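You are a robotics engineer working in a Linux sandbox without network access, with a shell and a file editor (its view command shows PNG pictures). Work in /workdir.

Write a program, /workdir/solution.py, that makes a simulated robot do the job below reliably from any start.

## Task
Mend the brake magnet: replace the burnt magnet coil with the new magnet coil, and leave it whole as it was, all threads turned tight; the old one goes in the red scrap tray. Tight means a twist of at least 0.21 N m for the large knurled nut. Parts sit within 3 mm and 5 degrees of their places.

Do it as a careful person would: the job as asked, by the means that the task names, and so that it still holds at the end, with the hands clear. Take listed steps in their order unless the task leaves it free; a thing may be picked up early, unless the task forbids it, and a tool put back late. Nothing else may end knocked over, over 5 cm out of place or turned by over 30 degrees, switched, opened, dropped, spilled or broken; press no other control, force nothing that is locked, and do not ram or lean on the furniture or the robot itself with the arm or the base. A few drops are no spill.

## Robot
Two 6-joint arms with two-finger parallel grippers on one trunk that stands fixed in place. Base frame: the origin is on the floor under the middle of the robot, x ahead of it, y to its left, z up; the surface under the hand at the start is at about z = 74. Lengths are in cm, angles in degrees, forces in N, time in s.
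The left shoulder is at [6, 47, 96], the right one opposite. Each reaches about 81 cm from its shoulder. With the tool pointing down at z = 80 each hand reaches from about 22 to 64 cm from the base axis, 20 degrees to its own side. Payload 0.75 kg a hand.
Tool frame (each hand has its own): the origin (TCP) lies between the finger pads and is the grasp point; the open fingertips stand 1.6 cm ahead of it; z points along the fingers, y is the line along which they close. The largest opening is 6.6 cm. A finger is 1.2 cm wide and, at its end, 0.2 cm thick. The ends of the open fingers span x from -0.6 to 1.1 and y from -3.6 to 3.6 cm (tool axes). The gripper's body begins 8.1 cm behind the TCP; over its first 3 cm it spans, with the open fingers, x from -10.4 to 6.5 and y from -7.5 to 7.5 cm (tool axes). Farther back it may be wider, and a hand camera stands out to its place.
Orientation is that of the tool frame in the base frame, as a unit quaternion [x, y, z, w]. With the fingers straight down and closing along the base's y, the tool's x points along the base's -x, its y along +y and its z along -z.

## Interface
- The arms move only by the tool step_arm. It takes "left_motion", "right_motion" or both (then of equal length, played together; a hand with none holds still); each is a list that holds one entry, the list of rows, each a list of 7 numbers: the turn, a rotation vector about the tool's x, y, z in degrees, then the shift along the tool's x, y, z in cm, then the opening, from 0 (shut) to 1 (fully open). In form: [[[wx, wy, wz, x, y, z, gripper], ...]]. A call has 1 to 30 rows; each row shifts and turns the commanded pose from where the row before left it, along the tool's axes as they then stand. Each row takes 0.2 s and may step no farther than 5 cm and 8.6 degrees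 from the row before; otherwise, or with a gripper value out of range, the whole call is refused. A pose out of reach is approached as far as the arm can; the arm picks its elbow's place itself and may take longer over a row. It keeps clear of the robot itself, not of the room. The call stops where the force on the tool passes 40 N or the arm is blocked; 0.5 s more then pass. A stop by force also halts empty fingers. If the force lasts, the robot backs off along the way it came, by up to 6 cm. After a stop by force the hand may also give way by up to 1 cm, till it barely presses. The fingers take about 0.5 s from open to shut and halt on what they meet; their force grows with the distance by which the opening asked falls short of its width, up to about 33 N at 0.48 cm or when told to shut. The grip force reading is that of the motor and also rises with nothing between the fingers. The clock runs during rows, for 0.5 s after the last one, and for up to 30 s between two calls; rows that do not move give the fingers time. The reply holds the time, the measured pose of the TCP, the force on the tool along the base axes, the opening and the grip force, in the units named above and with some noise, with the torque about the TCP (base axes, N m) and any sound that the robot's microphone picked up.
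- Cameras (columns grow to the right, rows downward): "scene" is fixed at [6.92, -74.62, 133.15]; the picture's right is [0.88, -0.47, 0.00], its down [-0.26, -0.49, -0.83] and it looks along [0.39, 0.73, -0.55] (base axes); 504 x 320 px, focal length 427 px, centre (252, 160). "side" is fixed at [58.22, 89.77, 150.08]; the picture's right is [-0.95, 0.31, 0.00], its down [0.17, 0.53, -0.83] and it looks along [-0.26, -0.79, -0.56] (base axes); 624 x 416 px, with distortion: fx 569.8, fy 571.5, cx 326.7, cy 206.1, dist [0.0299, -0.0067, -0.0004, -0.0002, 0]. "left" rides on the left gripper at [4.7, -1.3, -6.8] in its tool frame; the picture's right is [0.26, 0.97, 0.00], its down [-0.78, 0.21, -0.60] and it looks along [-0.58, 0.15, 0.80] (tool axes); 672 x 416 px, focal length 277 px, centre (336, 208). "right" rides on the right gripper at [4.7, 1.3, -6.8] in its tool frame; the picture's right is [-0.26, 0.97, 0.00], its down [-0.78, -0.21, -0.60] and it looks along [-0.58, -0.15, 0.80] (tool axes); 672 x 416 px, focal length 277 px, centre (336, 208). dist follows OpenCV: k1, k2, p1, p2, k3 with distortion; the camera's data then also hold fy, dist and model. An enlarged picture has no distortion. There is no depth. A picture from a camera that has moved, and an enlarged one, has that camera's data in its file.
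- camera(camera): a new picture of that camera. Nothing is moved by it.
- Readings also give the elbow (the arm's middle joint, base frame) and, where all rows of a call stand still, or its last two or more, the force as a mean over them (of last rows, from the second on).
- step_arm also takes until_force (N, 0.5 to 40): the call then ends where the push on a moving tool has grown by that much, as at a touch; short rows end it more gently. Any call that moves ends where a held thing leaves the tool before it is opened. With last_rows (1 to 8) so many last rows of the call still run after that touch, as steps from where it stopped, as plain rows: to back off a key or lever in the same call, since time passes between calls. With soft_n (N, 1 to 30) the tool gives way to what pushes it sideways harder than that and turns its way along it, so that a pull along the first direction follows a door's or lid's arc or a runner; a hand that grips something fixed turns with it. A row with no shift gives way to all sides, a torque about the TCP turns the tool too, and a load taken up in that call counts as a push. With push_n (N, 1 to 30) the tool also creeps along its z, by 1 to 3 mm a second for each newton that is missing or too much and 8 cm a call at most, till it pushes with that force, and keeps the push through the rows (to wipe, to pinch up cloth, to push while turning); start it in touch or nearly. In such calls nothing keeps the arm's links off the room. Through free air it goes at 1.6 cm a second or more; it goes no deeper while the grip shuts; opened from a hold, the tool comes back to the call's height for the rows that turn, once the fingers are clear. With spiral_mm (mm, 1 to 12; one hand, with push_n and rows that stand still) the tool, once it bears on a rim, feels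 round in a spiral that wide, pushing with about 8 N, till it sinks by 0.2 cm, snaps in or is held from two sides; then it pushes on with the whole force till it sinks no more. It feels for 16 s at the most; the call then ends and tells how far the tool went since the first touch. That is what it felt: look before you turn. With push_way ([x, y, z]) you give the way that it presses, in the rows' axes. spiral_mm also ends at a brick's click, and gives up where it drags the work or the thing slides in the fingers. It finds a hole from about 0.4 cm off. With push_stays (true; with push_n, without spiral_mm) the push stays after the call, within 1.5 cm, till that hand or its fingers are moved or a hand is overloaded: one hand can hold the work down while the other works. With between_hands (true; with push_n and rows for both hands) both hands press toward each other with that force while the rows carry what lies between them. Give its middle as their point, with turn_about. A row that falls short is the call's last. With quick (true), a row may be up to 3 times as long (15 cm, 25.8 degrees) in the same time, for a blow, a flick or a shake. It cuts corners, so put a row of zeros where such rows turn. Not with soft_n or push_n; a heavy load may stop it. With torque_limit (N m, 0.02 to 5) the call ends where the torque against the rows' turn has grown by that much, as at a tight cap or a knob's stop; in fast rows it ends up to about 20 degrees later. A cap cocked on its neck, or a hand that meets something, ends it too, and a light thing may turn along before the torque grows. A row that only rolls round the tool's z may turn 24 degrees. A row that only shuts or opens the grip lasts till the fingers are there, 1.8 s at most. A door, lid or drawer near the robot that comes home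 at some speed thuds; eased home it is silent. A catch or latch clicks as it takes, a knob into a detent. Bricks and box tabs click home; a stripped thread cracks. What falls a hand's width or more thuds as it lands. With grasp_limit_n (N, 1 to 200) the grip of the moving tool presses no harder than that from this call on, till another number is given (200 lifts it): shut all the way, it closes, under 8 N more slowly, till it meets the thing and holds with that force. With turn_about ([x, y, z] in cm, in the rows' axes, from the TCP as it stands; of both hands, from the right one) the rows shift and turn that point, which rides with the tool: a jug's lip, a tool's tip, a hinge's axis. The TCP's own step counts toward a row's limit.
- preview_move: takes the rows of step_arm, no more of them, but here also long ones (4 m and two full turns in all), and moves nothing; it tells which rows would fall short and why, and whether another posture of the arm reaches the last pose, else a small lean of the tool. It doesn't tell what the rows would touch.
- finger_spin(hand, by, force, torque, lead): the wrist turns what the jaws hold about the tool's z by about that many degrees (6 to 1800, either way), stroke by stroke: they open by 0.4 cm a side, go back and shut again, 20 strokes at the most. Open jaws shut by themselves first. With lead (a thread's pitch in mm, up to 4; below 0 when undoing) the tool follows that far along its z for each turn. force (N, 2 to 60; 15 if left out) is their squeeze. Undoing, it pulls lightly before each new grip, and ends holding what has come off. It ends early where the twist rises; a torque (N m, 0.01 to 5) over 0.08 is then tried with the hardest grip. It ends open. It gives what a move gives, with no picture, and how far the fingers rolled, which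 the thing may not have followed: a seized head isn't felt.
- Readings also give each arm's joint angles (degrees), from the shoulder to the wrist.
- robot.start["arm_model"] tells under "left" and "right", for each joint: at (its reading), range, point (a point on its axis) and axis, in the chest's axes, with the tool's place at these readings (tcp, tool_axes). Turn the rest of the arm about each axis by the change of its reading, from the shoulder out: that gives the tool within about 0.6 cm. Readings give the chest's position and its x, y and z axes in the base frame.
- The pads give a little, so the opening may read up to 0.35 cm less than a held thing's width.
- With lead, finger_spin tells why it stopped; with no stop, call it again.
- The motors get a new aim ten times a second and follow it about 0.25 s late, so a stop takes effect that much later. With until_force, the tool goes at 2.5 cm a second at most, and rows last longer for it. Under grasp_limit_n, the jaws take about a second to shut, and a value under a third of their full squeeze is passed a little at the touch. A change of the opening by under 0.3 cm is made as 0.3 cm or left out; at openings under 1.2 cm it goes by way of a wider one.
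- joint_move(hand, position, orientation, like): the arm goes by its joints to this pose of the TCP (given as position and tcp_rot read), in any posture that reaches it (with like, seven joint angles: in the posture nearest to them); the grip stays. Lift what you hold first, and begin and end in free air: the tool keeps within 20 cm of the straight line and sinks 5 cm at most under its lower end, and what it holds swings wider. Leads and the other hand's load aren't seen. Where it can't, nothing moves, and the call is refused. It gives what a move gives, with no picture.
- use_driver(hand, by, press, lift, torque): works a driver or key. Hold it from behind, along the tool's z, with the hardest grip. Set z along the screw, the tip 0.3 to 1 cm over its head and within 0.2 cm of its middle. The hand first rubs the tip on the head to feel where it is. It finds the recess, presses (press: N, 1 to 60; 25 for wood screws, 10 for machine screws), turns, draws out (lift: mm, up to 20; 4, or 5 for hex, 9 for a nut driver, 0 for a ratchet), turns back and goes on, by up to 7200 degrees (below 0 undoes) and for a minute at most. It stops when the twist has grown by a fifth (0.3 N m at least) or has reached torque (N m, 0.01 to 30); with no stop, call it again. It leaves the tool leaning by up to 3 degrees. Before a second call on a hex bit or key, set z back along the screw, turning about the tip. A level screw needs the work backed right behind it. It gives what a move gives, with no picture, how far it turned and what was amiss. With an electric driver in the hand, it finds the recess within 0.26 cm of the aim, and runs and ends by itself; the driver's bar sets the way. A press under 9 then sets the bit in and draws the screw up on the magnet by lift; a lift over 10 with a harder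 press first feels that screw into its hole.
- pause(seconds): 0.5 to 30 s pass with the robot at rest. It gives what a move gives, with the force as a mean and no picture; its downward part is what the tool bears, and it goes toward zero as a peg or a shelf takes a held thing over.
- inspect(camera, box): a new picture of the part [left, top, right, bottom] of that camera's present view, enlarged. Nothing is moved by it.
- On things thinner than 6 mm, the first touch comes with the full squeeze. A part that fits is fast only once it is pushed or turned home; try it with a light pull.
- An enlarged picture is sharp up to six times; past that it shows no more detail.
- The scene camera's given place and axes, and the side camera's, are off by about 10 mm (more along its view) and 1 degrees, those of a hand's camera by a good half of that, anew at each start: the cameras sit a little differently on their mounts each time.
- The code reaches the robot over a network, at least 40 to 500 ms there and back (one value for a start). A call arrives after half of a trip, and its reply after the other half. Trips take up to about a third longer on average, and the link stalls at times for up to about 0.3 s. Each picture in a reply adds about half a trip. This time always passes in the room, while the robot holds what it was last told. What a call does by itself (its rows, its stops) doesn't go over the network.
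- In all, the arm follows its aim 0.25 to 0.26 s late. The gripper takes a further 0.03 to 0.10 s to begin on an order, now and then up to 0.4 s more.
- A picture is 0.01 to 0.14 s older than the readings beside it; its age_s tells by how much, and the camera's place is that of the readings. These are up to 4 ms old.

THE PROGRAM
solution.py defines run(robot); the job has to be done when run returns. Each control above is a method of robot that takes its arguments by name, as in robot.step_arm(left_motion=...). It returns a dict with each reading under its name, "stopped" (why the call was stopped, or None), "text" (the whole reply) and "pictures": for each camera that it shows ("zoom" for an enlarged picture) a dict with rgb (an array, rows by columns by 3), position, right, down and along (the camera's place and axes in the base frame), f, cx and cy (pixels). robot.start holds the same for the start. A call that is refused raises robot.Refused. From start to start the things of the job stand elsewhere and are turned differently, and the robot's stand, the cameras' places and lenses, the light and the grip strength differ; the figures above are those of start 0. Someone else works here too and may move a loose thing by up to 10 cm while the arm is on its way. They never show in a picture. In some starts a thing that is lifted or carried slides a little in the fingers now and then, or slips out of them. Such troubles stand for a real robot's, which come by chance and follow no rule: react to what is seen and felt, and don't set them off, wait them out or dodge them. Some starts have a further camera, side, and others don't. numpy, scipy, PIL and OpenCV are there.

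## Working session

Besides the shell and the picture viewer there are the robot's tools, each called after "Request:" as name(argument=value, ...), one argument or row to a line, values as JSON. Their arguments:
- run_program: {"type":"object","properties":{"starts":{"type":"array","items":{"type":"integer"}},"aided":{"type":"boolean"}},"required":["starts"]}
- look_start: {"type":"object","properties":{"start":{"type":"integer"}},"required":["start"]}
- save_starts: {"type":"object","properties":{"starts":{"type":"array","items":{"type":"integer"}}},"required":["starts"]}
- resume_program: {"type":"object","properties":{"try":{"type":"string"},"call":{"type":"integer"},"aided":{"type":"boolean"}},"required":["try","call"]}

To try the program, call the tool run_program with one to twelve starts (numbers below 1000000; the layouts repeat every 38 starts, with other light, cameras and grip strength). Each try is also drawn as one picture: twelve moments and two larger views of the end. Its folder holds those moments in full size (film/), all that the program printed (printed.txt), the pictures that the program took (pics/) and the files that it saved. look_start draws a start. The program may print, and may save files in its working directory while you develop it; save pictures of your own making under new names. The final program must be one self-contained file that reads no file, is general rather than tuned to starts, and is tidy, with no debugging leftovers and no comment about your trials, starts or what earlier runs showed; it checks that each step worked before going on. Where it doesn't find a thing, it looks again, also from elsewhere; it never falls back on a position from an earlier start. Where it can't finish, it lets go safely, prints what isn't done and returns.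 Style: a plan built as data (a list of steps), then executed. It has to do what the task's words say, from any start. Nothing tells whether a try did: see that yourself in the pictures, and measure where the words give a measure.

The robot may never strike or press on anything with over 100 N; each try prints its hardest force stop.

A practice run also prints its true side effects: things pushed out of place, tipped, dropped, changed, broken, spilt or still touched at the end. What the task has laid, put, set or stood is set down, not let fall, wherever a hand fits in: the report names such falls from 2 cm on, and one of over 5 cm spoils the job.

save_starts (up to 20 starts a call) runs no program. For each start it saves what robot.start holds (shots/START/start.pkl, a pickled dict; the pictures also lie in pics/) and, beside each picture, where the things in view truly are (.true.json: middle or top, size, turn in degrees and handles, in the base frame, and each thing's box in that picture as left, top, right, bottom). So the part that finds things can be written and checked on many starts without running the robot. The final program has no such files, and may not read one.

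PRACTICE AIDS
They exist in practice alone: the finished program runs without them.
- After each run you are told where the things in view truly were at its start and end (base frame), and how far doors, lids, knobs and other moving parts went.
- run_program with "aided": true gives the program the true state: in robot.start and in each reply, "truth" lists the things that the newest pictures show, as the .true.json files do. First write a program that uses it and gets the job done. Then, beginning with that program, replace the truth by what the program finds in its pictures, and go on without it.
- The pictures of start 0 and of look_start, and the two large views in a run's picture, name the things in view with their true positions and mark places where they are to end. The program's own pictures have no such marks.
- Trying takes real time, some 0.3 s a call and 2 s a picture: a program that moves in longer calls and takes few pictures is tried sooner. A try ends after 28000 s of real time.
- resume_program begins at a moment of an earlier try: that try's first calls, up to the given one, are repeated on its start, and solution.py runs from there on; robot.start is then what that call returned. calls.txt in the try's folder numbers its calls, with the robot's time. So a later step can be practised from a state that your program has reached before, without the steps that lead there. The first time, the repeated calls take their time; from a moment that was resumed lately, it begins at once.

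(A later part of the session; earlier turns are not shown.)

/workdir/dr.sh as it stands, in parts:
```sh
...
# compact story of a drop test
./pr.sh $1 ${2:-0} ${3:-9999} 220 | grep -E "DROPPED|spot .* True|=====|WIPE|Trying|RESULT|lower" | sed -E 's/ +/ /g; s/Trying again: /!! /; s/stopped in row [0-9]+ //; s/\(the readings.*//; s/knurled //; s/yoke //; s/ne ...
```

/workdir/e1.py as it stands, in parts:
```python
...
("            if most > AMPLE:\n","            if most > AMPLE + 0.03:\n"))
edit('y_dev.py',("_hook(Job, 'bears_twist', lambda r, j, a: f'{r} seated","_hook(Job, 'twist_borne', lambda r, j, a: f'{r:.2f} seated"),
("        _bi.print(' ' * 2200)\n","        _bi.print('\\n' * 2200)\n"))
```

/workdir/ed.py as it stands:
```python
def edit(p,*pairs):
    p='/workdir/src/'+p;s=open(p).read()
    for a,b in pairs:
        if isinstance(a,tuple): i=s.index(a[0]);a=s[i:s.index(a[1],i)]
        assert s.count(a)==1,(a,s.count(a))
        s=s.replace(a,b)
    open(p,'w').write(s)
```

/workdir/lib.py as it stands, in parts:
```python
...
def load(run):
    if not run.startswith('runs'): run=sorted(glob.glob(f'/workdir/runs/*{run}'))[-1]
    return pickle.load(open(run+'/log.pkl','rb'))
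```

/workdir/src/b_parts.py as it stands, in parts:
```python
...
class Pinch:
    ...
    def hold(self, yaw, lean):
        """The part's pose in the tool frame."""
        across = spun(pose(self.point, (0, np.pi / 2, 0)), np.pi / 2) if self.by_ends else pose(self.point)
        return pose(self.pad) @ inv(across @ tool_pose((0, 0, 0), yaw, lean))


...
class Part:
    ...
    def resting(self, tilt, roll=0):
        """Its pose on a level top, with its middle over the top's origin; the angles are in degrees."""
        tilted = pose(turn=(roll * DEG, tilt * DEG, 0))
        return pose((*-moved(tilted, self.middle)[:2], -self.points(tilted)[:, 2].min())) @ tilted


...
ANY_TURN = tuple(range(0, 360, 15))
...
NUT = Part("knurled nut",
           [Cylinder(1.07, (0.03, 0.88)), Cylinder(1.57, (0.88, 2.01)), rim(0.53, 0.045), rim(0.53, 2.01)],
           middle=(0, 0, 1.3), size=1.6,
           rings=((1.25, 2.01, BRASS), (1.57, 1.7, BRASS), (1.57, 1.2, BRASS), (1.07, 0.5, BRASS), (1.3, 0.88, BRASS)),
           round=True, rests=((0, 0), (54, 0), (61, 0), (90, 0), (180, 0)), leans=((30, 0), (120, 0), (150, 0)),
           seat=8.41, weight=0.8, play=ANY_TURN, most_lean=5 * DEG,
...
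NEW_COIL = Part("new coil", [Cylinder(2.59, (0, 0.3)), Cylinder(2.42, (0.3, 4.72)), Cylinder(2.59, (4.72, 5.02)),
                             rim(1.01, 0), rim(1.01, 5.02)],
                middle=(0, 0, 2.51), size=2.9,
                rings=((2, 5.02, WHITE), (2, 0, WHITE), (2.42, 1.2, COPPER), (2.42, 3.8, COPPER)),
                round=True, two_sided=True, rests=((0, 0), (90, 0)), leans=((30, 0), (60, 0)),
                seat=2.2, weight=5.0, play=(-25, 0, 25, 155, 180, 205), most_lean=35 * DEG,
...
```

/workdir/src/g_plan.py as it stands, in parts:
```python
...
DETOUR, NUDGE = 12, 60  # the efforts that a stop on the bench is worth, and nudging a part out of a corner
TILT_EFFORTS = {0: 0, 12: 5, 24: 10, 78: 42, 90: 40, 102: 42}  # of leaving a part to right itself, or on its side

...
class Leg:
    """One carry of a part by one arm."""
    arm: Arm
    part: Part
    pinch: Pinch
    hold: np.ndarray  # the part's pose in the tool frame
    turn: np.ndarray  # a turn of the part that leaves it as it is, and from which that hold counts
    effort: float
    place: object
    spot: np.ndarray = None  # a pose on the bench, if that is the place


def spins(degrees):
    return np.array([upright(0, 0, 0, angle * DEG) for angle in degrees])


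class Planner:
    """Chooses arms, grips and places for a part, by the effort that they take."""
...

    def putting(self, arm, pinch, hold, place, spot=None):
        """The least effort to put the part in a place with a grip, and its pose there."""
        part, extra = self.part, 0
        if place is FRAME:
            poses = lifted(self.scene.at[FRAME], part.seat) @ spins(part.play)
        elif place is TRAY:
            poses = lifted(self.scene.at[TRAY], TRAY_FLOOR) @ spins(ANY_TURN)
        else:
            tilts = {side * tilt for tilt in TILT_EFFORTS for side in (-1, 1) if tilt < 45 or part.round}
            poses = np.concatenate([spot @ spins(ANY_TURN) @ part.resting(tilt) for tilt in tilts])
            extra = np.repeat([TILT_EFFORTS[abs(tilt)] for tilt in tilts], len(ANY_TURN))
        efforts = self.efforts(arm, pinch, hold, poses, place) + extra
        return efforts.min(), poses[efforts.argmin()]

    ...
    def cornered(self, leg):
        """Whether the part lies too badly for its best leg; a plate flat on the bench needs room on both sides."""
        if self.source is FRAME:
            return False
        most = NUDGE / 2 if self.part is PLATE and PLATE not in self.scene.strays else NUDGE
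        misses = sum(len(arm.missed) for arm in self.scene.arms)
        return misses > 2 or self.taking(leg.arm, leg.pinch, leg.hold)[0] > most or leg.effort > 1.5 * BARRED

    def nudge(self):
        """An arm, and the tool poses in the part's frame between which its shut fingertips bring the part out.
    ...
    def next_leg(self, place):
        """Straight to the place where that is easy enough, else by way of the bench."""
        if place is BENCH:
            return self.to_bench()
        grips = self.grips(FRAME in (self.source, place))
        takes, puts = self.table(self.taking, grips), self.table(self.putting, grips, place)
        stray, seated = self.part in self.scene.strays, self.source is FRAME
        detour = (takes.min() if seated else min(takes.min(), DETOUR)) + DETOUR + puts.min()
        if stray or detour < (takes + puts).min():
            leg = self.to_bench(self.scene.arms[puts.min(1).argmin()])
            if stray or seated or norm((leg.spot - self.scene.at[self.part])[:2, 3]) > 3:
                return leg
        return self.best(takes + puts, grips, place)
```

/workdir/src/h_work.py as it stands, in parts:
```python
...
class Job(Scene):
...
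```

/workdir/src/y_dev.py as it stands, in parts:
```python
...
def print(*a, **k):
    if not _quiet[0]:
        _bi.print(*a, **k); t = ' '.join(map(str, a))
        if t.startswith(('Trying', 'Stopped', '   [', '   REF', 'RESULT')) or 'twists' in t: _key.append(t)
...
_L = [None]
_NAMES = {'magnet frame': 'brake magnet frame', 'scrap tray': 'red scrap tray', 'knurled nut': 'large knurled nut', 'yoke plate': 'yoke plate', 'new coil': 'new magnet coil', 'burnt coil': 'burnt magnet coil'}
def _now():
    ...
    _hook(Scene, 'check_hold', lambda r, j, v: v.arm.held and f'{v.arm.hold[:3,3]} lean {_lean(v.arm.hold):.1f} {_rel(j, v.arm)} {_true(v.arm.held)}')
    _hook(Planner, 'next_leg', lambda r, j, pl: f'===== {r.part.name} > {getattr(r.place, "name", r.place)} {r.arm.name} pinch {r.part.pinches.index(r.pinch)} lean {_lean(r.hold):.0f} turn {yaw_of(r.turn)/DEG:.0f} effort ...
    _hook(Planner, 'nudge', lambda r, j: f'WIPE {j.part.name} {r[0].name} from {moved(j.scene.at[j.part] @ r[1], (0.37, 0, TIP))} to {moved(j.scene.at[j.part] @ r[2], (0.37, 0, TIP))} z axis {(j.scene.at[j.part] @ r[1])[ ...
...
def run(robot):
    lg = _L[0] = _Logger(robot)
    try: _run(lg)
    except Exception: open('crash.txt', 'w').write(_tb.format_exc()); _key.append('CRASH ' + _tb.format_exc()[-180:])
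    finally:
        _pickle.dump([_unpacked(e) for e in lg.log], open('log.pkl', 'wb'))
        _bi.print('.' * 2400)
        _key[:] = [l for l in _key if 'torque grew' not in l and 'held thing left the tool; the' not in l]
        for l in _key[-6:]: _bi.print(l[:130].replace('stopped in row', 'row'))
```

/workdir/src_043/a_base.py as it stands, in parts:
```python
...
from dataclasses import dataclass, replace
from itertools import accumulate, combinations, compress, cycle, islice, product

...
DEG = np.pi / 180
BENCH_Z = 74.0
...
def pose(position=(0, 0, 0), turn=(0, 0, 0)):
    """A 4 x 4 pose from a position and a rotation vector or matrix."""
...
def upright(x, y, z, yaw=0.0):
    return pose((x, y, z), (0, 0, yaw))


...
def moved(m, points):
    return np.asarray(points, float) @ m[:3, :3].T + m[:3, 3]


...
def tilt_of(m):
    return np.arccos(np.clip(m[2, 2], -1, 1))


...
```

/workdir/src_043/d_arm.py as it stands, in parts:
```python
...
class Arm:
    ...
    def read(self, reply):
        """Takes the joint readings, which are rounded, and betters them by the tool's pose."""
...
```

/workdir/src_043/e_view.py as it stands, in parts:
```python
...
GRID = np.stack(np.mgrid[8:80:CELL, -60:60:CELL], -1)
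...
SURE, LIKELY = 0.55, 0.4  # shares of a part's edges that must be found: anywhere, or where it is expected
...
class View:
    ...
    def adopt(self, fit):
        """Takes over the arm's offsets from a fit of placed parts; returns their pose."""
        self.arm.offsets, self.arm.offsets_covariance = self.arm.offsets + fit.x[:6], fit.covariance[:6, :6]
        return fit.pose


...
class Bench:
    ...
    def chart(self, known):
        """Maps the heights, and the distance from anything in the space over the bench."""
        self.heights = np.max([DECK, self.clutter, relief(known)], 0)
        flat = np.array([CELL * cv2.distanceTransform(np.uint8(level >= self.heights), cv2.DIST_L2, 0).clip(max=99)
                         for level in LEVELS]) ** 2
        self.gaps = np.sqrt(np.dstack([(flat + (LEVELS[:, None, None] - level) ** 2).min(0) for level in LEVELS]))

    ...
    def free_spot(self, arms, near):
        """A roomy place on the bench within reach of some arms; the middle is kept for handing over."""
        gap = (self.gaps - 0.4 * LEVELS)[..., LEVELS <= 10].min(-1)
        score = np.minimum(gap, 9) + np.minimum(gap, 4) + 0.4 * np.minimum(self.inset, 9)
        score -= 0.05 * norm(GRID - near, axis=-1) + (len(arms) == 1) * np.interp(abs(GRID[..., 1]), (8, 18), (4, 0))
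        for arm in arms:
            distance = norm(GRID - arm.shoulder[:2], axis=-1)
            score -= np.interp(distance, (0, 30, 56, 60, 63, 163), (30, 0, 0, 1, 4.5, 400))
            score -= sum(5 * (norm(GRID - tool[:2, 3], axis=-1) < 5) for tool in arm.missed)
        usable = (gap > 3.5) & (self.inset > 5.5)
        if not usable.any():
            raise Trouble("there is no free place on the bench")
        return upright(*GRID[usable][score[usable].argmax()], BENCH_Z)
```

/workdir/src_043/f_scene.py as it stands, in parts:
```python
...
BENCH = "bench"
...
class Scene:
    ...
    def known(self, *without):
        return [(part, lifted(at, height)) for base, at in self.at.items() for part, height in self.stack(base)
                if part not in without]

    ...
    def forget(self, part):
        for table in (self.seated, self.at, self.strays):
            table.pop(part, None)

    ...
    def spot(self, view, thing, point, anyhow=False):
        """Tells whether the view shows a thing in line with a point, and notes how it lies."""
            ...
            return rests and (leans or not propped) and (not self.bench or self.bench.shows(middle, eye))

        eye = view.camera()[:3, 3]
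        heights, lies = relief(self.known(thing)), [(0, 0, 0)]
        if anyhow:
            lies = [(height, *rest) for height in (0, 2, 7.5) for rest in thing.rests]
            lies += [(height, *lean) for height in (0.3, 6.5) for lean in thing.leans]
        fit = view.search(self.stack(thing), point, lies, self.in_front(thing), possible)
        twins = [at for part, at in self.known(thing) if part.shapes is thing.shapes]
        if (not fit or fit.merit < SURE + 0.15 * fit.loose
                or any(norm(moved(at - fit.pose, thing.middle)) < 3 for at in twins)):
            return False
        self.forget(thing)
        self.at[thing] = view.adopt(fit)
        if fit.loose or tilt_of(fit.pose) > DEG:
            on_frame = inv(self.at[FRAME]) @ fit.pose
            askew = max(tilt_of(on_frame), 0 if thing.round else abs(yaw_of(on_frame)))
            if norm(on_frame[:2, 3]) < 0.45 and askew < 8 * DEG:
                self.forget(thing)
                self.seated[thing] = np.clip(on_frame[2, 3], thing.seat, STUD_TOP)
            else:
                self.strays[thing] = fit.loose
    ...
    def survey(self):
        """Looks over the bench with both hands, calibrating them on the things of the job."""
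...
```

```bash
cd /workdir && grep -v "^[ .]*$" runs/047_start206/printed.txt | grep -E "next_leg|nudge|spot knurled nut . True|Trying|!!" | sed -e 's/knurled nut/nut/g; s/next_leg =====//' | cut -c1-150 | sed -n '9,44p'
```

```text
Trying again: the nut is not where it was
103@263 spot nut r True m0.81/0.81/117 [ 22.84 -29.73  75.61] y-153.5 t54 STRAY False T[23.2, -30.5, 75.4] 63.0 56
103@263  nut > bench right pinch 2 lean 82 turn 180 efforts 12.4 43.6 tilt 90 [ 32. -30.]
119@298 spot nut r True m0.65/0.65/156 [ 31.47 -29.44  75.57] y165.2 t90 STRAY False T[32.1, -30.9, 75.5] 76.0 90
119@298  nut > bench right pinch 1 lean 90 turn 180 efforts 1.8 41.1 tilt 90 [ 32. -30.]
142@362 spot nut r True m0.84/0.84/128 [ 31.82 -29.69  75.57] y-150.0 t90 STRAY False T[32.2, -30.8, 75.5] 120.0 90
142@362  nut > bench right pinch 1 lean 90 turn 180 efforts 1.1 41.1 tilt 90 [ 32. -30.]
159@397 spot nut r True m0.86/0.86/130 [ 31.81 -29.27  75.57] y-149.5 t90 STRAY False T[32.2, -30.8, 75.5] 120.0 90
159@397  nut > bench right pinch 1 lean 90 turn 180 efforts 1.1 41.1 tilt 90 [ 32. -30.]
178@433 spot nut r True m0.67/0.67/89 [ 40.49 -38.19  75.57] y23.9 t90 STRAY False T[32.2, -31.0, 75.5] 121.0 90
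178@433  nut > bench right pinch 1 lean -68 turn 0 efforts 97.8 25.7 tilt 24 [ 32. -30.]
178@433 nudge WIPE nut right from [ 41.32 -38.13  76.02] to [ 34.32 -38.13  75.48] z axis [ 0.  0. -1.]
183@465 spot nut r True m0.84/0.84/126 [ 32.47 -29.32  75.57] y-149.4 t90 STRAY False T[32.2, -31.0, 75.5] 121.0 90
183@465  nut > bench right pinch 1 lean 90 turn 180 efforts 1.1 41.1 tilt 90 [ 32. -30.]
199@499 spot nut r True m0.83/0.83/130 [ 31.79 -29.33  75.57] y-149.5 t90 STRAY False T[32.1, -31.1, 75.5] 120.0 90
199@499  nut > bench right pinch 1 lean 90 turn 180 efforts 1.1 41.1 tilt 90 [ 32. -30.]
215@535 spot nut r True m0.57/0.57/134 [ 31.61 -29.66  75.57] y-148.9 t90 STRAY False T[32.0, -31.2, 75.5] 120.0 90
215@535  nut > bench right pinch 1 lean 90 turn 180 efforts 1.0 41.1 tilt 90 [ 32. -30.]
232@568 spot nut r True m0.87/0.87/127 [ 31.83 -29.44  75.57] y-149.4 t90 STRAY False T[32.0, -31.4, 75.5] 120.0 90
232@568  nut > bench right pinch 1 lean 90 turn 180 efforts 1.1 41.1 tilt 90 [ 32. -30.]
249@603 spot nut r True m0.88/0.88/129 [ 31.61 -29.15  75.57] y-149.0 t90 STRAY False T[32.0, -31.4, 75.5] 120.0 90
249@603  nut > bench right pinch 1 lean 90 turn 180 efforts 1.1 41.1 tilt 90 [ 32. -30.]
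273@663 spot nut r True m0.85/0.85/127 [ 31.83 -29.11  75.57] y-149.5 t90 STRAY False T[32.2, -31.4, 75.5] 120.0 90
273@663  nut > bench right pinch 1 lean 90 turn 180 efforts 1.1 41.1 tilt 90 [ 32. -30.]
290@696 spot nut r True m0.89/0.89/131 [ 31.72 -28.92  75.57] y-148.7 t90 STRAY False T[32.2, -31.6, 75.5] 120.0 90
290@696  nut > bench right pinch 1 lean 90 turn 180 efforts 1.1 41.1 tilt 90 [ 32. -30.]
314@757 spot nut r True m0.86/0.86/127 [ 31.63 -29.15  75.57] y-148.8 t90 STRAY False T[32.1, -31.9, 75.5] 120.0 90
314@757  nut > bench right pinch 1 lean 90 turn 180 efforts 1.1 41.1 tilt 90 [ 32. -30.]
331@791 spot nut r True m0.91/0.91/131 [ 31.6  -28.77  75.57] y-148.5 t90 STRAY False T[32.3, -31.9, 75.5] 120.0 90
331@791  nut > bench right pinch 1 lean 90 turn 180 efforts 1.1 41.1 tilt 90 [ 32. -30.]
354@847 spot nut r True m0.87/0.87/127 [ 31.58 -28.89  75.57] y-148.5 t90 STRAY False T[32.3, -32.1, 75.5] 120.0 90
Trying again: DROPPED nut at [ 39.71 -10.8 ]
Trying again: DROPPED nut at [ 33.98 -16.66]
Trying again: the nut is not where it was
```

```bash
cd /workdir && grep -v "^[ .]*$" runs/047_start212/printed.txt | awk '/DROPPED burnt coil at \[ 34.13/{f=1} f' | grep -v "m0.00/0.00" | sed -e 's/burnt coil/b/g; s/next_leg =====//' | cut -c1-150 | head -32
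```

```text
Trying again: DROPPED b at [ 34.13  43.26]
380@901 spot b r False m0.08/0.00/217 at [ 17.    46.85  76.51] T[20.2, 31.0, 76.4] 167.0 88
389@922 spot b r True m0.58/0.58/243 [ 19.31  31.27  76.59] y78.1 t90 STRAY False T[20.2, 31.0, 76.4] 167.0 88
389@922  b > bench left pinch 0 lean 75 turn -165 efforts 110.1 18.9 tilt 24 [ 38.5  53.5]
389@922 nudge WIPE b left from [ 18.61  31.27  78.04] to [ 25.61  31.27  77.88] z axis [-0.21  0.   -0.98]
392@936 confirm b l True m0.55/0.55/190 [ 19.31  31.15  76.59] y78.7 t90 STRAY False T[20.2, 31.0, 76.4] 167.0 88
394@938 confirm b l True m0.43/0.43/193 [ 19.37  31.11  76.59] y78.1 t90 STRAY False T[20.2, 31.0, 76.4] 167.0 88
   [397 step_arm t=942.0] stopped in row 4 (left hand): the force on the tool passed its limit at 52 N (the readings []
Trying again: stopped in row 4 (left hand): the force on the tool passed its limit at 52 N (the readings are from after the stop)
402@948 spot b l False m0.38/0.38/244 at [ 20.    31.    76.51] T[20.2, 31.0, 76.4] 167.0 88
403@948 spot b l False m0.54/0.00/44 at [ 38.51   8.62  78.71] T[20.2, 31.0, 76.4] 167.0 88
404@948 spot b l False m0.13/0.00/191 at [ 20.24  34.73  76.51] T[20.2, 31.0, 76.4] 167.0 88
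405@948 spot b l False m0.19/0.00/213 at [ 38.65  23.02  76.51] T[20.2, 31.0, 76.4] 167.0 88
408@967 spot b l False m0.45/0.45/254 at [ 20.    32.5   76.51] T[20.2, 31.0, 76.4] 167.0 88
414@978 spot b l False m0.45/0.45/249 at [ 19.5   31.5   76.51] T[20.2, 31.0, 76.4] 167.0 88
423@999 spot b l False m0.17/0.00/106 at [ 38.51   8.62  78.71] T[20.2, 31.0, 76.4] 168.0 88
426@1012 spot b l False m0.18/0.18/217 at [ 18.    15.5   76.51] T[20.2, 31.0, 76.4] 168.0 88
427@1012 spot b l False m0.23/0.00/84 at [ 38.51   8.62  78.71] T[20.2, 31.0, 76.4] 168.0 88
429@1012 spot b l False m0.26/0.00/239 at [ 44.   -51.    76.51] T[20.2, 31.0, 76.4] 168.0 88
435@1045 spot b l False m0.46/0.00/169 at [ 60.   -29.5   76.51] T[20.2, 31.0, 76.4] 168.0 88
444@1068 spot b l False m0.74/0.50/88 at [ 20.    32.5   76.51] T[20.1, 31.0, 76.4] 168.0 88
454@1085 spot b r False m0.31/0.00/139 at [ 40.42  21.43  76.51] T[20.1, 31.0, 76.4] 168.0 88
455@1085 spot b r False m0.23/0.00/64 at [ 38.51   8.62  78.71] T[20.1, 31.0, 76.4] 168.0 88
457@1085 spot b r False m0.27/0.00/247 at [ 73.5  -36.    76.51] T[20.1, 31.1, 76.4] 168.0 88
460@1112 spot b r False m0.22/0.22/237 at [ 18.5  -14.5   76.51] T[20.1, 31.1, 76.4] 169.0 88
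461@1112 spot b r False m0.30/0.00/101 at [ 38.51   8.62  78.71] T[20.1, 31.1, 76.4] 169.0 88
463@1112 spot b r False m0.31/0.00/141 at [ 40.66  21.61  76.51] T[20.1, 31.1, 76.4] 169.0 88
469@1141 spot b r False m0.41/0.41/147 at [ 58.5  -29.5   76.51] T[20.1, 31.1, 76.4] 169.0 88
RESULT k65 k111 k79 y43 b47 b? the b is nowhere to be seen
Trying again: DROPPED b at [ 44.26   7.26]
   [370 step_arm t=893.2]  ['heard: thud']
Trying again: DROPPED b at [ 34.13  43.26]
```

```bash
cd /workdir && cat lib.py | head -30; nproc; cat > conv.py <<'E'
"""conv.py RUN N: planner-only simulation of righting strays"""
import sys,pickle,types,time
src=''.join(open(f'src/{n}').read() for n in sorted(__import__('os').listdir('src')) if n[0] in 'abcdefgh')
exec(src)
np.set_printoptions(precision=1,suppress=True)
run_,N=sys.argv[1],int(sys.argv[2])
import os
cache=f'/tmp/conv_{run_}.pkl'
L=pickle.load(open(f'runs/{run_}/log.pkl','rb'))[:60]
class R:
    Refused=Exception; start=L[0][2]; i=0
    def __getattr__(s,n):
        def c(**k):
            s.i+=1; assert L[s.i][0]==n,(s.i,n,L[s.i][0]); return L[s.i][2]
        return c
j=Job(R()); j.survey()
rng=np.random.default_rng(1)
out=[]
for k in range(N):
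    part=[NUT,NUT,NEW_COIL][k%3]
    at0,se0=dict(j.at),dict(j.seated)
    j.forget(part); j.bench.chart(j.known())
    ok=(j.bench.gaps[...,2]>3)&(j.bench.inset>3)&np.any([norm(GRID-a.shoulder[:2],axis=-1)<60 for a in j.arms],0)
    xy=GRID[ok][rng.integers(ok.sum())]
    tilt=rng.choice([58,90,180]) if part is NUT else 90
    j.at[part]=upright(*xy,BENCH_Z,rng.uniform(0,6.3))@part.resting(tilt); j.strays[part]=False
    seq=f'{part.name[0]}{tilt}@{xy}'
    for step in range(7):
        p=Planner(j,part); leg=p.next_leg(BENCH)
        if p.cornered(leg):
            a,s,e=p.nudge(); d=(j.at[part]@e-j.at[part]@s)[:2,3]
            j.at[part]=pose((*d*.85,0))@j.at[part]; seq+=' N'; continue
        eff,at=p.putting(leg.arm,leg.pinch,leg.hold,leg.place,leg.spot)
        t=tilt_of(at)/DEG; seq+=f' {leg.arm.name[0]}{part.pinches.index(leg.pinch)}:{leg.effort-eff:.0f}+{eff:.0f}>{t:.0f}'
        if t<45: break
        j.at[part]=upright(*leg.spot[:2,3],BENCH_Z,np.arctan2(at[1,2],at[0,2]))@part.resting(90)
    else: seq+=' LOOP'
    out.append((step+1,seq))
    j.at,j.seated,j.strays=at0,se0,{}
print(run_,'mean legs %.2f'%np.mean([o[0] for o in out]),'loops',sum('LOOP' in o[1] for o in out))
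for n,s in out:
    if n>3: print('  ',s[:150])
E
time (for r in 047_start206 047_start212 047_start225 047_start232 047_start200 047_start209; do OMP_NUM_THREADS=1 OPENBLAS_NUM_THREADS=1 python3 conv.py $r 24 > /tmp/c_$r.txt 2>&1 & done; wait); cat /tmp/c_047_*.txt | cut -c1-150
```

```text
import pickle,time,types,glob,sys,json
exec(''.join(open(f).read() for f in sorted(glob.glob('/workdir/src/[a-h]_*.py'))))
np.set_printoptions(precision=2,suppress=True,linewidth=220,sign=' ',floatmode='fixed')
def load(run):
    if not run.startswith('runs'): run=sorted(glob.glob(f'/workdir/runs/*{run}'))[-1]
    return pickle.load(open(run+'/log.pkl','rb'))
2
Still running in the background as job /tmp/bash_jobs.1000/d6a3fbdc49b5 (pid 12601).
```

```bash
cat /tmp/c_047_*.txt | cut -c1-130; cat /tmp/bash_jobs.1000/d6a3fbdc49b5/stderr
```

```text
047_start200 mean legs 1.25 loops 0
047_start206 mean legs 2.08 loops 3
   k90@[ 37.  -25.5] r1:8+41>90 r1:1+41>90 r1:1+41>90 r1:1+41>90 r1:1+41>90 r1:1+41>90 r1:1+41>90 LOOP
   k90@[ 51.5 -35.5] r1:5+43>102 r1:1+41>90 r1:1+41>90 r1:1+41>90 r1:1+41>90 r1:1+41>90 r1:1+41>90 LOOP
   k90@[ 38.  -30.5] r1:4+41>90 r1:1+41>90 r1:1+41>90 r1:1+41>90 r1:1+41>90 r1:1+41>90 r1:1+41>90 LOOP
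047_start209 mean legs 1.25 loops 0
047_start212 mean legs 1.25 loops 0
047_start225 mean legs 1.25 loops 0
047_start232 mean legs 1.54 loops 1
   k180@[33.5 51. ] l2:31+50>102 l1:1+41>90 l1:1+41>90 l1:1+41>90 l1:1+41>90 l1:1+41>90 l1:1+41>90 LOOP

real	12m23.457s
user	22m47.162s
sys	0m5.079s
```

```bash
cd /workdir && python3 - <<'E'
from ed import edit
edit('a_base.py',('''from itertools import''','''from functools import cache
from itertools import'''))
edit('e_view.py',('''        return upright(*GRID[usable][score[usable].argmax()], BENCH_Z)
''','''        return tuple(GRID[usable][score[usable].argmax()])
'''))
edit('g_plan.py',
('''    spot: np.ndarray = None  # a pose on the bench, if that is the place
''','''    spot: tuple = None  # x and y on the bench, if that is the place
'''),
('''    def putting(self, arm, pinch, hold, place, spot=None):''','''    @cache
    def landings(self, arm, spot):
        """The poses in which the part may be left at a spot on the bench, and the effort that each leaves to do."""
        def lying(tilt):
            return upright(*spot, BENCH_Z) @ spins(ANY_TURN) @ self.part.resting(tilt)

        def taking_again(tilt):
            """A part on its side has to face so that a hand can lean toward its top."""
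            holds = [pinch.hold(yaw, lean * DEG) for yaw in (0, np.pi) for lean in (-60, 60)]
            efforts = np.min([self.efforts(arm, pinch, hold, lying(90 * np.sign(tilt)), BENCH) for hold in holds], 0)
            return (abs(tilt) > 45) * efforts.clip(max=30)

        pinch = self.part.pinches[0]
        tilts = {side * tilt for tilt in TILT_EFFORTS for side in (-1, 1) if tilt < 45 or self.part.round}
        return (np.concatenate([lying(tilt) for tilt in tilts]),
                np.concatenate([TILT_EFFORTS[abs(tilt)] + taking_again(tilt) for tilt in tilts]))

    def putting(self, arm, pinch, hold, place, spot=None):'''),
(('''            tilts = {side * tilt for tilt in TILT_EFFORTS for side in (-1, 1) if tilt < 45 or part.round}''','''        efforts = self.efforts(arm, pinch, hold, poses, place) + extra'''),
'''            poses, extra = self.landings(arm, spot)
'''),
('''norm((leg.spot - self.scene.at[self.part])[:2, 3]) > 3''','''norm(leg.spot - self.scene.at[self.part][:2, 3]) > 3'''))
edit('y_dev.py',('''{"" if r.spot is None else r.spot[:2,3]}''','''{"" if r.spot is None else np.array(r.spot)}'''))
E
sed -i 's/upright(\*leg.spot\[:2,3\],/upright(*leg.spot,/' conv.py; sed -i 's/if n>3: print/if n>2 or "N" in s: print/' conv.py
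time (for r in 047_start206 047_start232; do OMP_NUM_THREADS=1 OPENBLAS_NUM_THREADS=1 python3 conv.py $r 36 > /tmp/c_$r.txt 2>&1 & done; wait); cat /tmp/c_047_start{206,232}.txt | cut -c1-130
```

```text
047_start206 mean legs 1.42 loops 0
047_start232 mean legs 1.33 loops 0
real	4m21.666s
user	8m9.223s
sys	0m1.418s
```

```bash
cd /workdir && python3 - <<'E'
from ed import edit
edit('g_plan.py',('''78: 42, 90: 40, 102: 42}''','''78: 36, 90: 34, 102: 36}'''))
edit('f_scene.py',
(('''        twins = [at for part''','''        self.forget(thing)
        self.at[thing] = view.adopt(fit)'''),
'''        coils = [moved(at, part.middle) for part, at in self.known(thing) if thing.pinches and part.two_sided]
        if (not fit or fit.merit < SURE + 0.15 * fit.loose
                or any(norm(moved(fit.pose, thing.middle) - coil) < 2.9 for coil in coils)):
            return False
'''))
E
sed -n '/def spot(/,/return True/p' src/f_scene.py | tail -22 | head -12
python3 - <<'E'
import re
s=open('/workdir/src/y_dev.py').read()
s=s.replace("_bi.print('.' * 2400)","_bi.print(' ' * 2400)").replace("for l in _key[-6:]: _bi.print(l[:130]","for l in _key[-3:]: _bi.print(l[:100]")
open('/workdir/src/y_dev.py','w').write(s)
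E
(cat exp/drop.py; echo "TESTS = [(NUT, BENCH, 'ttt'), (PLATE, BENCH, ''), (BURNT_COIL, TRAY, 'ft')]") | sed 's/DROP\[0\] = target(kind == .t. and part not in job.seated)/DROP[0] = target(kind == "t")/' > exp/x48.py; ./build.sh exp/x48.py
```

```text
        eye = view.camera()[:3, 3]
        heights, lies = relief(self.known(thing)), [(0, 0, 0)]
        if anyhow:
            lies = [(height, *rest) for height in (0, 2, 7.5) for rest in thing.rests]
            lies += [(height, *lean) for height in (0.3, 6.5) for lean in thing.leans]
        fit = view.search(self.stack(thing), point, lies, self.in_front(thing), possible)
        coils = [moved(at, part.middle) for part, at in self.known(thing) if thing.pinches and part.two_sided]
        if (not fit or fit.merit < SURE + 0.15 * fit.loose
                or any(norm(moved(fit.pose, thing.middle) - coil) < 2.9 for coil in coils)):
            return False
        self.forget(thing)
```

Request:
run_program(
  starts=[206,232,239,240,243,263],
  aided=true,
)

```text
start 206: the program ran to its end; ended at 978 s after 451 calls; force stops 3, the hardest at 40 N; side effects: bm burnt was dropped, not set down; bm nut was dropped, not set down; picture: runs/048_start206/film.png
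truly, at the start (base frame, cm): brake magnet frame middle [35.7, -14.4, 78.7], turned -118.0 degrees; new magnet coil middle [41.9, -39.3, 76.5], turned -3.0 degrees; yoke plate middle [37.1, -15.1, 81.8], turned -118.0 degrees; large knurled nut middle [35.7, -14.4, 83.4], turned -118.0 degrees; burnt magnet coil middle [35.7, -14.4, 78.7], turned -118.0 degrees; scrap top [34.5, 17.0, 74.4], turned -90.0 degrees; red scrap tray middle [34.5, 17.0, 75.5], turned -90.0 degrees; leaflet middle [55.3, -10.3, 87.3], turned -91.0 degrees; tied wire hank middle [57.6, 34.0, 74.6], turned -110.0 degrees
truly, at the end (base frame, cm): brake magnet frame middle [35.7, -14.4, 78.7], turned -118.0 degrees; new magnet coil middle [41.9, -39.3, 76.5], turned -3.0 degrees; yoke plate middle [31.6, -30.6, 74.5], turned -60.0 degrees; large knurled nut middle [36.6, 35.8, 75.0], turned 156.0 degrees; burnt magnet coil middle [32.6, 17.3, 76.9], turned 30.0 degrees; scrap top [32.4, 17.4, 74.4], turned -88.0 degrees; red scrap tray middle [32.4, 17.4, 75.5], turned -88.0 degrees; tied wire hank middle [57.6, 34.0, 74.6], turned -110.0 degrees; leaflet middle [55.3, -10.4, 87.3], turned -91.0 degrees
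                                                                                                                                                                                                                                                                                                                                                                                                                                                                                                                                                                                                                                                                                                                                                                                                                                                                                                                                                                                                                                                                                                                                                                                                                                                                                                                                                                                                                                                                                                                                                                                                                                                                                                                                                                                                                                                                                                                                                                                                                                                                                                                                                                                                                                                                                                                                                                                                                                                                  
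Trying again: DROPPED burnt coil at [ 38.75  22.14]
Trying again: the burnt coil is not where it was
RESULT k162 k67 k39 b62 b72

start 232: the program ran to its end; ended at 870 s after 323 calls; force stops 0; side effects: bm burnt was dropped, not set down; bm nut was dropped, not set down; picture: runs/048_start232/film.png
truly, at the start (base frame, cm): brake magnet frame middle [51.8, 14.8, 78.7], turned -54.0 degrees; new magnet coil middle [49.2, -19.8, 76.5], turned 93.0 degrees; yoke plate middle [53.0, 15.7, 81.8], turned -54.0 degrees; large knurled nut middle [51.8, 14.8, 83.4], turned -54.0 degrees; burnt magnet coil middle [51.8, 14.8, 78.7], turned -54.0 degrees; scrap top [49.5, 37.0, 74.4], turned -90.0 degrees; red scrap tray middle [49.5, 37.0, 75.5], turned -90.0 degrees; leaflet middle [72.3, 14.6, 87.3], turned -90.0 degrees
truly, at the end (base frame, cm): brake magnet frame middle [51.8, 14.8, 78.7], turned -54.0 degrees; new magnet coil middle [49.2, -19.8, 76.5], turned 93.0 degrees; yoke plate middle [36.1, 53.2, 74.5], turned -75.0 degrees; large knurled nut middle [36.1, 22.8, 75.0], turned 67.0 degrees; burnt magnet coil middle [49.4, 37.2, 76.9], turned -152.0 degrees; scrap top [48.9, 37.2, 74.4], turned -89.0 degrees; red scrap tray middle [48.9, 37.2, 75.5], turned -89.0 degrees; tied wire hank middle [72.6, 54.0, 74.6], turned -110.0 degrees; leaflet middle [72.3, 14.6, 87.3], turned -90.0 degrees
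                                                                                                                                                                                                                                                                                                                                                                                                                                                                                                                                                                                                                                                                                                                                                                                                                                                                                                                                                                                                                                                                                                                                                                                                                                                                                                                                                                                                                                                                                                                                                                                                                                                                                                                                                                                                                                                                                                                                                                                                                                                                                                                                                                                                                                                                                                                                                                                                                                                                     
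Trying again: DROPPED burnt coil at [ 41.8  33.3]
Trying again: the burnt coil is not where it was
RESULT k72 k31 k69 b39 b51

start 239: the program ran to its end; ended at 3520 s after 900 calls; force stops 7, the hardest at 57 N; side effects: bm scrap was pushed out of place; bm scrap was dropped, not set down; picture: runs/048_start239/film.png
truly, at the start (base frame, cm): brake magnet frame middle [46.3, 4.2, 78.7], turned -39.0 degrees; new magnet coil middle [52.3, -13.1, 76.5], turned -135.0 degrees; yoke plate middle [47.3, 5.4, 81.8], turned -39.0 degrees; large knurled nut middle [46.3, 4.2, 83.4], turned -39.0 degrees; burnt magnet coil middle [46.3, 4.2, 78.7], turned -39.0 degrees; scrap top [49.5, 27.0, 74.4], turned -90.0 degrees; red scrap tray middle [49.5, 27.0, 75.5], turned -90.0 degrees; leaflet middle [71.7, -4.7, 87.3], turned -92.0 degrees
truly, at the end (base frame, cm): brake magnet frame middle [46.3, 4.3, 78.7], turned -38.0 degrees; new magnet coil middle [52.3, -13.1, 76.5], turned -135.0 degrees; yoke plate middle [52.8, 46.0, 76.1], turned -91.0 degrees; large knurled nut middle [44.6, 44.8, 75.9], turned -89.0 degrees; burnt magnet coil middle [46.3, 4.3, 78.7], turned -38.0 degrees; scrap top [42.3, 49.1, 74.4], turned -1.0 degrees; red scrap tray middle [42.3, 49.1, 75.5], turned -1.0 degrees
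                                                                                                                                                                                                                                                                                                                                                                                                                                                                                                                                                                                                                                                                                                                                                                                                                                                                                                                                                                                                                                                                                                                                                                                                                                                                                                                                                                                                                                                                                                                                                                                                                                                                                                                                                                                                                                                                                                                                                                                                                                                                                                                                                                                                                                                                                                                                                                                                                       
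Trying again: row 9 (left hand): the held thing left the tool
Trying again: the yoke plate is not where it was
RESULT k103 k119 k35 the yoke plate did not get to its place

start 240: the program ran to its end; ended at 569 s after 176 calls; force stops 1, the hardest at 43 N; side effects: bm scrap was pushed out of place; picture: runs/048_start240/film.png
truly, at the start (base frame, cm): brake magnet frame middle [32.4, 14.4, 78.7], turned -67.0 degrees; new magnet coil middle [44.8, -15.7, 76.5], turned -159.0 degrees; yoke plate middle [33.8, 15.0, 81.8], turned -67.0 degrees; large knurled nut middle [32.4, 14.4, 83.4], turned -67.0 degrees; burnt magnet coil middle [32.4, 14.4, 78.7], turned -67.0 degrees; scrap top [39.5, 37.0, 74.4], turned -90.0 degrees; red scrap tray middle [39.5, 37.0, 75.5], turned -90.0 degrees; leaflet middle [60.6, 16.8, 87.3], turned -85.0 degrees; tied wire hank middle [62.6, 54.0, 74.6], turned -110.0 degrees
truly, at the end (base frame, cm): brake magnet frame middle [32.4, 14.4, 78.7], turned -67.0 degrees; new magnet coil middle [44.8, -15.7, 76.5], turned -159.0 degrees; yoke plate middle [33.8, 15.0, 81.8], turned -67.0 degrees; large knurled nut middle [40.6, 50.8, 75.4], turned 79.0 degrees; burnt magnet coil middle [32.4, 14.4, 78.7], turned -67.0 degrees; scrap top [39.6, 45.1, 74.4], turned -89.0 degrees; red scrap tray middle [39.6, 45.1, 75.5], turned -89.0 degrees; tied wire hank middle [62.6, 54.0, 74.6], turned -110.0 degrees; leaflet middle [60.6, 16.8, 87.3], turned -85.0 degrees; magnet wire reel middle [63.5, -36.0, 79.8], turned 0.0 degrees
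                                                                                                                                                                                                                                                                                                                                                                                                                                                                                                                                                                                                                                                                                                                                                                                                                                                                                                                                                                                                                                                                                                                                                                                                                                                                                                                                                                                                                                                                                                                                                                                                                                                                                                                                                                                                                                                                                                                                                                                                                                                                                                                                                                                                                                                                                                                                                                                                                                            
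Trying again: the knurled nut is not where it was
Trying again: the knurled nut is not where it was
RESULT k? the knurled nut did not get to its place

start 243: the program ran to its end; ended at 4149 s after 1537 calls; force stops 3, the hardest at 48 N; side effects: bm scrap was pushed out of place; bm burnt was dropped, not set down; bm nut was dropped, not set down; picture: runs/048_start243/film.png
truly, at the start (base frame, cm): brake magnet frame middle [42.0, 8.8, 78.7], turned -131.0 degrees; new magnet coil middle [42.0, -5.7, 76.5], turned 168.0 degrees; yoke plate middle [43.1, 7.7, 81.8], turned -131.0 degrees; large knurled nut middle [42.0, 8.8, 83.4], turned -131.0 degrees; burnt magnet coil middle [42.0, 8.8, 78.7], turned -131.0 degrees; scrap top [39.5, 32.0, 74.4], turned -90.0 degrees; red scrap tray middle [39.5, 32.0, 75.5], turned -90.0 degrees; leaflet middle [62.9, 5.0, 87.3], turned -90.0 degrees
truly, at the end (base frame, cm): brake magnet frame middle [42.0, 8.8, 78.7], turned -131.0 degrees; new magnet coil middle [42.0, -5.7, 76.5], turned 168.0 degrees; yoke plate middle [30.0, 16.8, 74.5], turned -119.0 degrees; large knurled nut middle [42.9, 49.0, 75.4], turned -1.0 degrees; burnt magnet coil middle [35.8, 28.5, 76.5], turned -121.0 degrees; scrap top [46.6, 43.3, 74.4], turned -90.0 degrees; red scrap tray middle [46.6, 43.3, 75.5], turned -90.0 degrees
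                                                                                                                                                                                                                                                                                                                                                                                                                                                                                                                                                                                                                                                                                                                                                                                                                                                                                                                                                                                                                                                                                                                                                                                                                                                                                                                                                                                                                                                                                                                                                                                                                                                                                                                                                                                                                                                                                                                                                                                                                                                                                                                                                                                                                                                                                                                                                                                                                          
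Trying again: DROPPED burnt coil at [ 40.33  37.44]
Trying again: the burnt coil is not where it was
RESULT k68 k83 k133 b58 b64 the burnt coil did not get to its place

start 263: the program ran to its end; ended at 856 s after 340 calls; force stops 0; side effects: bm nut was dropped, not set down; bm burnt was dropped, not set down; picture: runs/048_start263/film.png
truly, at the start (base frame, cm): brake magnet frame middle [47.1, -4.1, 78.7], turned -128.0 degrees; new magnet coil middle [53.6, -32.0, 76.5], turned -70.0 degrees; yoke plate middle [48.3, -5.1, 81.8], turned -128.0 degrees; large knurled nut middle [47.1, -4.1, 83.4], turned -128.0 degrees; burnt magnet coil middle [47.1, -4.1, 78.7], turned -128.0 degrees; scrap top [49.5, 17.0, 74.4], turned -90.0 degrees; red scrap tray middle [49.5, 17.0, 75.5], turned -90.0 degrees; leaflet middle [70.3, -20.3, 87.3], turned -94.0 degrees
truly, at the end (base frame, cm): brake magnet frame middle [47.1, -4.1, 78.7], turned -128.0 degrees; new magnet coil middle [53.6, -32.0, 76.5], turned -70.0 degrees; yoke plate middle [39.1, -19.9, 74.5], turned -46.0 degrees; large knurled nut middle [38.0, 34.0, 75.0], turned 8.0 degrees; burnt magnet coil middle [48.6, 16.7, 76.9], turned -4.0 degrees; scrap top [48.6, 16.8, 74.4], turned -90.0 degrees; red scrap tray middle [48.6, 16.8, 75.5], turned -90.0 degrees; tied wire hank middle [72.6, 34.0, 74.6], turned -110.0 degrees; leaflet middle [70.3, -20.3, 87.3], turned -94.0 degrees
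                                                                                                                                                                                                                                                                                                                                                                                                                                                                                                                                                                                                                                                                                                                                                                                                                                                                                                                                                                                                                                                                                                                                                                                                                                                                                                                                                                                                                                                                                                                                                                                                                                                                                                                                                                                                                                                                                                                                                                                                                                                                                                                                                                                                                                                                                                                                                                                                                                                                         
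   [275 step_arm t=711.8]  ['heard: thud']
Trying again: DROPPED burnt coil at [ 53.86  20.36]
RESULT k67 k32 k32 b97 b61
```

```bash
cd /workdir; cp -r src src_048; for s in 240 239; do echo == $s; grep -v "^[ .]*$" runs/048_start$s/printed.txt | grep -E "next_leg|nudge|spot knurled nut . True|Trying" | sed -e 's/knurled nut/nut/g; s/next_leg =====//; s/STRAY //; s/z axis.*//; s/stopped in row . (.* hand): the force on the tool passed its limit/force/' | cut -c1-112 | sed -n '2,13p'; done
```

```text
== 240
Trying again: DROPPED nut at [ 44.6   32.78]
57@187 spot nut l True m0.84/0.84/167 [ 40.3   42.43  75.39] y153.3 t177 True T[40.4, 42.5, 75.4] 80.0 180
57@187  nut > bench left pinch 2 lean -142 turn -120 efforts 11.3 54.2 tilt 102 [ 35.5  53.5]
Trying again: force at 43 N (the readings are from after the stop)
72@224 spot nut l True m0.74/0.74/172 [ 40.31  42.16  74.97] y143.8 t177 True T[40.5, 42.5, 75.4] 80.0 180
72@224  nut > bench left pinch 2 lean 135 turn 60 efforts 47.6 50.2 tilt 102 [ 35.5  53.5]
77@242 spot nut l True m0.84/0.84/171 [ 40.36  42.35  75.31] y-33.5 t178 True T[40.5, 42.5, 75.4] 80.0 180
77@242  nut > bench left pinch 2 lean 135 turn -135 efforts 21.3 50.2 tilt 102 [ 35.5  53.5]
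Trying again: the nut is not where it was
86@270 spot nut l True m0.83/0.83/151 [ 40.37  42.47  75.36] y-143.7 t177 True T[40.5, 42.5, 75.4] 80.0 180
86@270  nut > bench left pinch 1 lean 128 turn 135 efforts 47.4 46.5 tilt 102 [ 35.5  53.5]
91@292 spot nut l True m0.79/0.79/173 [ 40.26  42.41  75.24] y149.0 t179 True T[40.5, 42.5, 75.4] 80.0 180
== 239
Trying again: DROPPED nut at [ 55.23  23.96]
67@197 spot nut l True m0.74/0.74/163 [ 53.71   5.48  75.57] y-44.7 t90 False T[54.0, 7.3, 75.6] 45.0 90
67@197  nut > bench left pinch 3 lean -72 turn 180 efforts 62.6 41.8 tilt 90 [ 38.   43.5]
67@197 nudge WIPE nut left from [ 53.63   4.7   76.02] to [ 55.44  11.47  75.48] 
80@229 spot nut l True m0.63/0.63/163 [ 55.13   8.31  75.57] y-24.6 t90 False T[55.5, 9.6, 75.5] 64.0 90
80@229  nut > bench left pinch 2 lean -105 turn 0 efforts 11.6 42.2 tilt 102 [ 38.   43.5]
103@270 spot nut l True m0.83/0.83/128 [ 36.03  43.61  75.58] y-1.4 t61 False T[36.3, 44.4, 75.4] 31.0 59
103@270  nut > bench left pinch 0 lean -23 turn 0 efforts 5.8 4.6 tilt 0 [ 38.   43.5]
119@306  nut > bench left pinch 0 lean -0 turn -60 efforts 0.1 0.1 tilt 0 [ 38.   43.5]
Trying again: DROPPED nut at [ 45.74  29.65]
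139@340 spot nut l True m0.97/0.97/107 [ 45.74  29.68  75.69] y-1.6 t1 True T[46.3, 30.9, 75.4] 96.0 0
139@340  nut > bench left pinch 0 lean -0 turn 120 efforts 5.7 0.1 tilt 0 [ 38.   43.5]
```

```bash
cd /workdir && for s in 240 239 243; do echo == $s; grep -v "^[ .]*$" runs/048_start$s/printed.txt | grep -E "nudge WIPE|DROPPED|next_leg.*(yoke|burnt)" | sed -e 's/knurled nut/nut/g; s/next_leg =====//; s/nudge WIPE//; s/z axis.*//; s/Trying again: //; s/  */ /g' | cut -c1-75 | head -11; done; python3 - <<'E'
import pickle,numpy as np
for s in (240,239,243):
    L=pickle.load(open(f'/workdir/runs/048_start{s}/log.pkl','rb')); last=None; o=[]
    for i,(n,k,r) in enumerate(L):
        for t in r.get('truth',[]):
            if t['name']=='red scrap tray':
                c=np.array(t['centre'][:2])
                if last is None or np.linalg.norm(c-last)>.7: o.append(f'{i}:{c}'); last=c
    print(s,*o[:9]); del L
E
```

```text
== 240
DROPPED nut at [ 44.6 32.78]
160@513 nut left from [ 40.14 40.09 74.4 ] to [ 40.14 49.09 74.4 ] 
== 239
DROPPED nut at [ 55.23 23.96]
67@197 nut left from [ 53.63 4.7 76.02] to [ 55.44 11.47 75.48] 
DROPPED nut at [ 45.74 29.65]
191@471 nut left from [ 46.66 30.17 74.4 ] to [ 37.66 30.17 74.4 ] 
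DROPPED nut at [ 48.02 20.81]
273@656 yoke plate > bench left pinch 0 lean -0 turn 0 efforts 7.9 0.1 tilt
317@749 yoke plate > bench left pinch 0 lean -0 turn 0 efforts 0.0 0.1 tilt
376@1031 yoke plate > bench left pinch 0 lean 45 turn 0 efforts 279.4 9.9 t
376@1031 yoke plate left from [ 28.61 48.62 77. ] to [ 35.61 48.62 74.03] 
435@1329 yoke plate > bench left pinch 0 lean -38 turn 0 efforts 278.6 9.6 
435@1329 yoke plate left from [ 28.5 49.68 77. ] to [ 35.5 49.68 74.03] 
== 243
DROPPED nut at [ 44.12 36.29]
DROPPED nut at [ 38.35 26.24]
DROPPED nut at [ 45.78 37.79]
225@579 nut left from [ 36.58 35.94 75.18] to [ 34.25 44.63 75.18] 
300@752 yoke plate > bench left pinch 0 lean -0 turn 0 efforts 0.1 0.8 tilt
317@780 burnt coil > bench left pinch 0 lean -0 turn 0 efforts 0.1 0.0 tilt
DROPPED burnt coil at [ 44.44 6.44]
339@823 burnt coil > bench right pinch 0 lean -60 turn 0 efforts 5.3 13.6 t
361@873 burnt coil > bench right pinch 0 lean -0 turn 45 efforts 0.0 0.0 ti
375@900 burnt coil > bench right pinch 0 lean -0 turn 0 efforts 0.0 0.0 til
DROPPED burnt coil at [ 40.33 37.44]
240 0:[39.5 37. ] 167:[39.6 45.1]
239 0:[49.5 27. ] 187:[48.8 27.5] 198:[42.  28.6] 230:[42.1 29.9] 232:[42.2 48.8] 249:[50.5 27.7] 265:[54.  25.8] 267:[42.8 49.4] 291:[45.3 49. ]
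243 0:[39.5 32. ] 176:[39.3 32.8] 234:[37.4 39.5] 292:[38.4 39.8] 294:[46.3 43.2]
```

```bash
cd /workdir && grep -v "^[ .]*$" runs/048_start239/printed.txt | awk '/^139@340 next_leg/{f=1} f; /nudge WIPE/{if(f) exit}' | grep -v "m0.00/0.00" | sed -e 's/knurled nut/nut/g; s/next_leg =====//; s/STRAY //; s/z axis.*//; s/  */ /g' | cut -c1-108 | head -24
```

```text
139@340 nut > bench left pinch 0 lean -0 turn 120 efforts 5.7 0.1 tilt 0 [ 38. 43.5]
142@357 confirm nut l True m0.97/0.97/94 [ 45.64 29.79 75.6 ] y-1.6 t2 True T[46.3, 30.9, 75.4] 96.0 0
144@359 confirm nut l True m0.83/0.83/105 [ 45.75 29.82 75.6 ] y-1.6 t1 True T[46.3, 30.9, 75.4] 96.0 0
151@368 settle 0.1 miss [ 0.21 0.03 0.17]
 [153 step_arm t=371.9] stopped in row 10 (left hand): the held thing left the tool; the commanded pose is n
Trying again: stopped in row 10 (left hand): the held thing left the tool
158@380 spot nut l True m0.96/0.96/108 [ 44.5 30.09 75.62] y-92.8 t1 True T[45.2, 31.1, 75.4] 77.0 0
158@380 nut > bench left pinch 0 lean -0 turn 30 efforts 3.0 0.1 tilt 0 [ 38. 43.5]
160@395 confirm nut l True m0.93/0.93/107 [ 44.54 30.11 75.67] y-92.8 t1 True T[45.2, 31.1, 75.4] 77.0 0
162@398 confirm nut l True m0.89/0.89/105 [ 44.57 30.14 75.64] y-92.8 t0 True T[45.2, 31.1, 75.4] 77.0 0
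 [164 step_arm t=400.7] stopped in row 3 (left hand): the force on the tool passed its limit at 50 N (the re
164@401 !! settle stopped in row 3 (left hand): the force on the tool passed its limit at 50 N (the readings
Trying again: stopped in row 3 (left hand): the force on the tool passed its limit at 50 N (the readings are
169@409 spot nut l True m0.89/0.89/107 [ 44.26 30.06 75.27] y2.4 t0 T[45.2, 31.1, 75.4] 77.0 0
169@409 nut > bench left pinch 1 lean -0 turn -105 efforts 11.0 1.1 tilt 0 [ 38. 43.5]
171@427 confirm nut l True m0.91/0.91/105 [ 44.53 29.95 75.27] y2.4 t0 T[45.2, 31.1, 75.4] 77.0 0
173@430 confirm nut l True m0.79/0.79/105 [ 44.53 30.04 75.27] y2.4 t0 T[45.2, 31.1, 75.4] 77.0 0
 [175 step_arm t=433.1] stopped in row 3 (left hand): the force on the tool passed its limit at 41 N (the re
175@433 !! settle stopped in row 3 (left hand): the force on the tool passed its limit at 41 N (the readings
Trying again: stopped in row 3 (left hand): the force on the tool passed its limit at 41 N (the readings are
180@439 spot nut l True m0.95/0.95/108 [ 44.25 29.86 75.27] y-2.7 t0 T[44.9, 31.2, 75.4] 78.0 0
180@439 nut > bench left pinch 1 lean -0 turn 75 efforts 17.4 1.1 tilt 0 [ 38. 43.5]
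182@458 confirm nut l True m0.83/0.83/107 [ 44.13 30.08 75.27] y-2.7 t0 T[44.9, 31.2, 75.4] 78.0 0
184@461 confirm nut l True m0.69/0.69/106 [ 44.2 30.05 75.27] y-2.7 t0 T[44.9, 31.2, 75.4] 78.0 0
```

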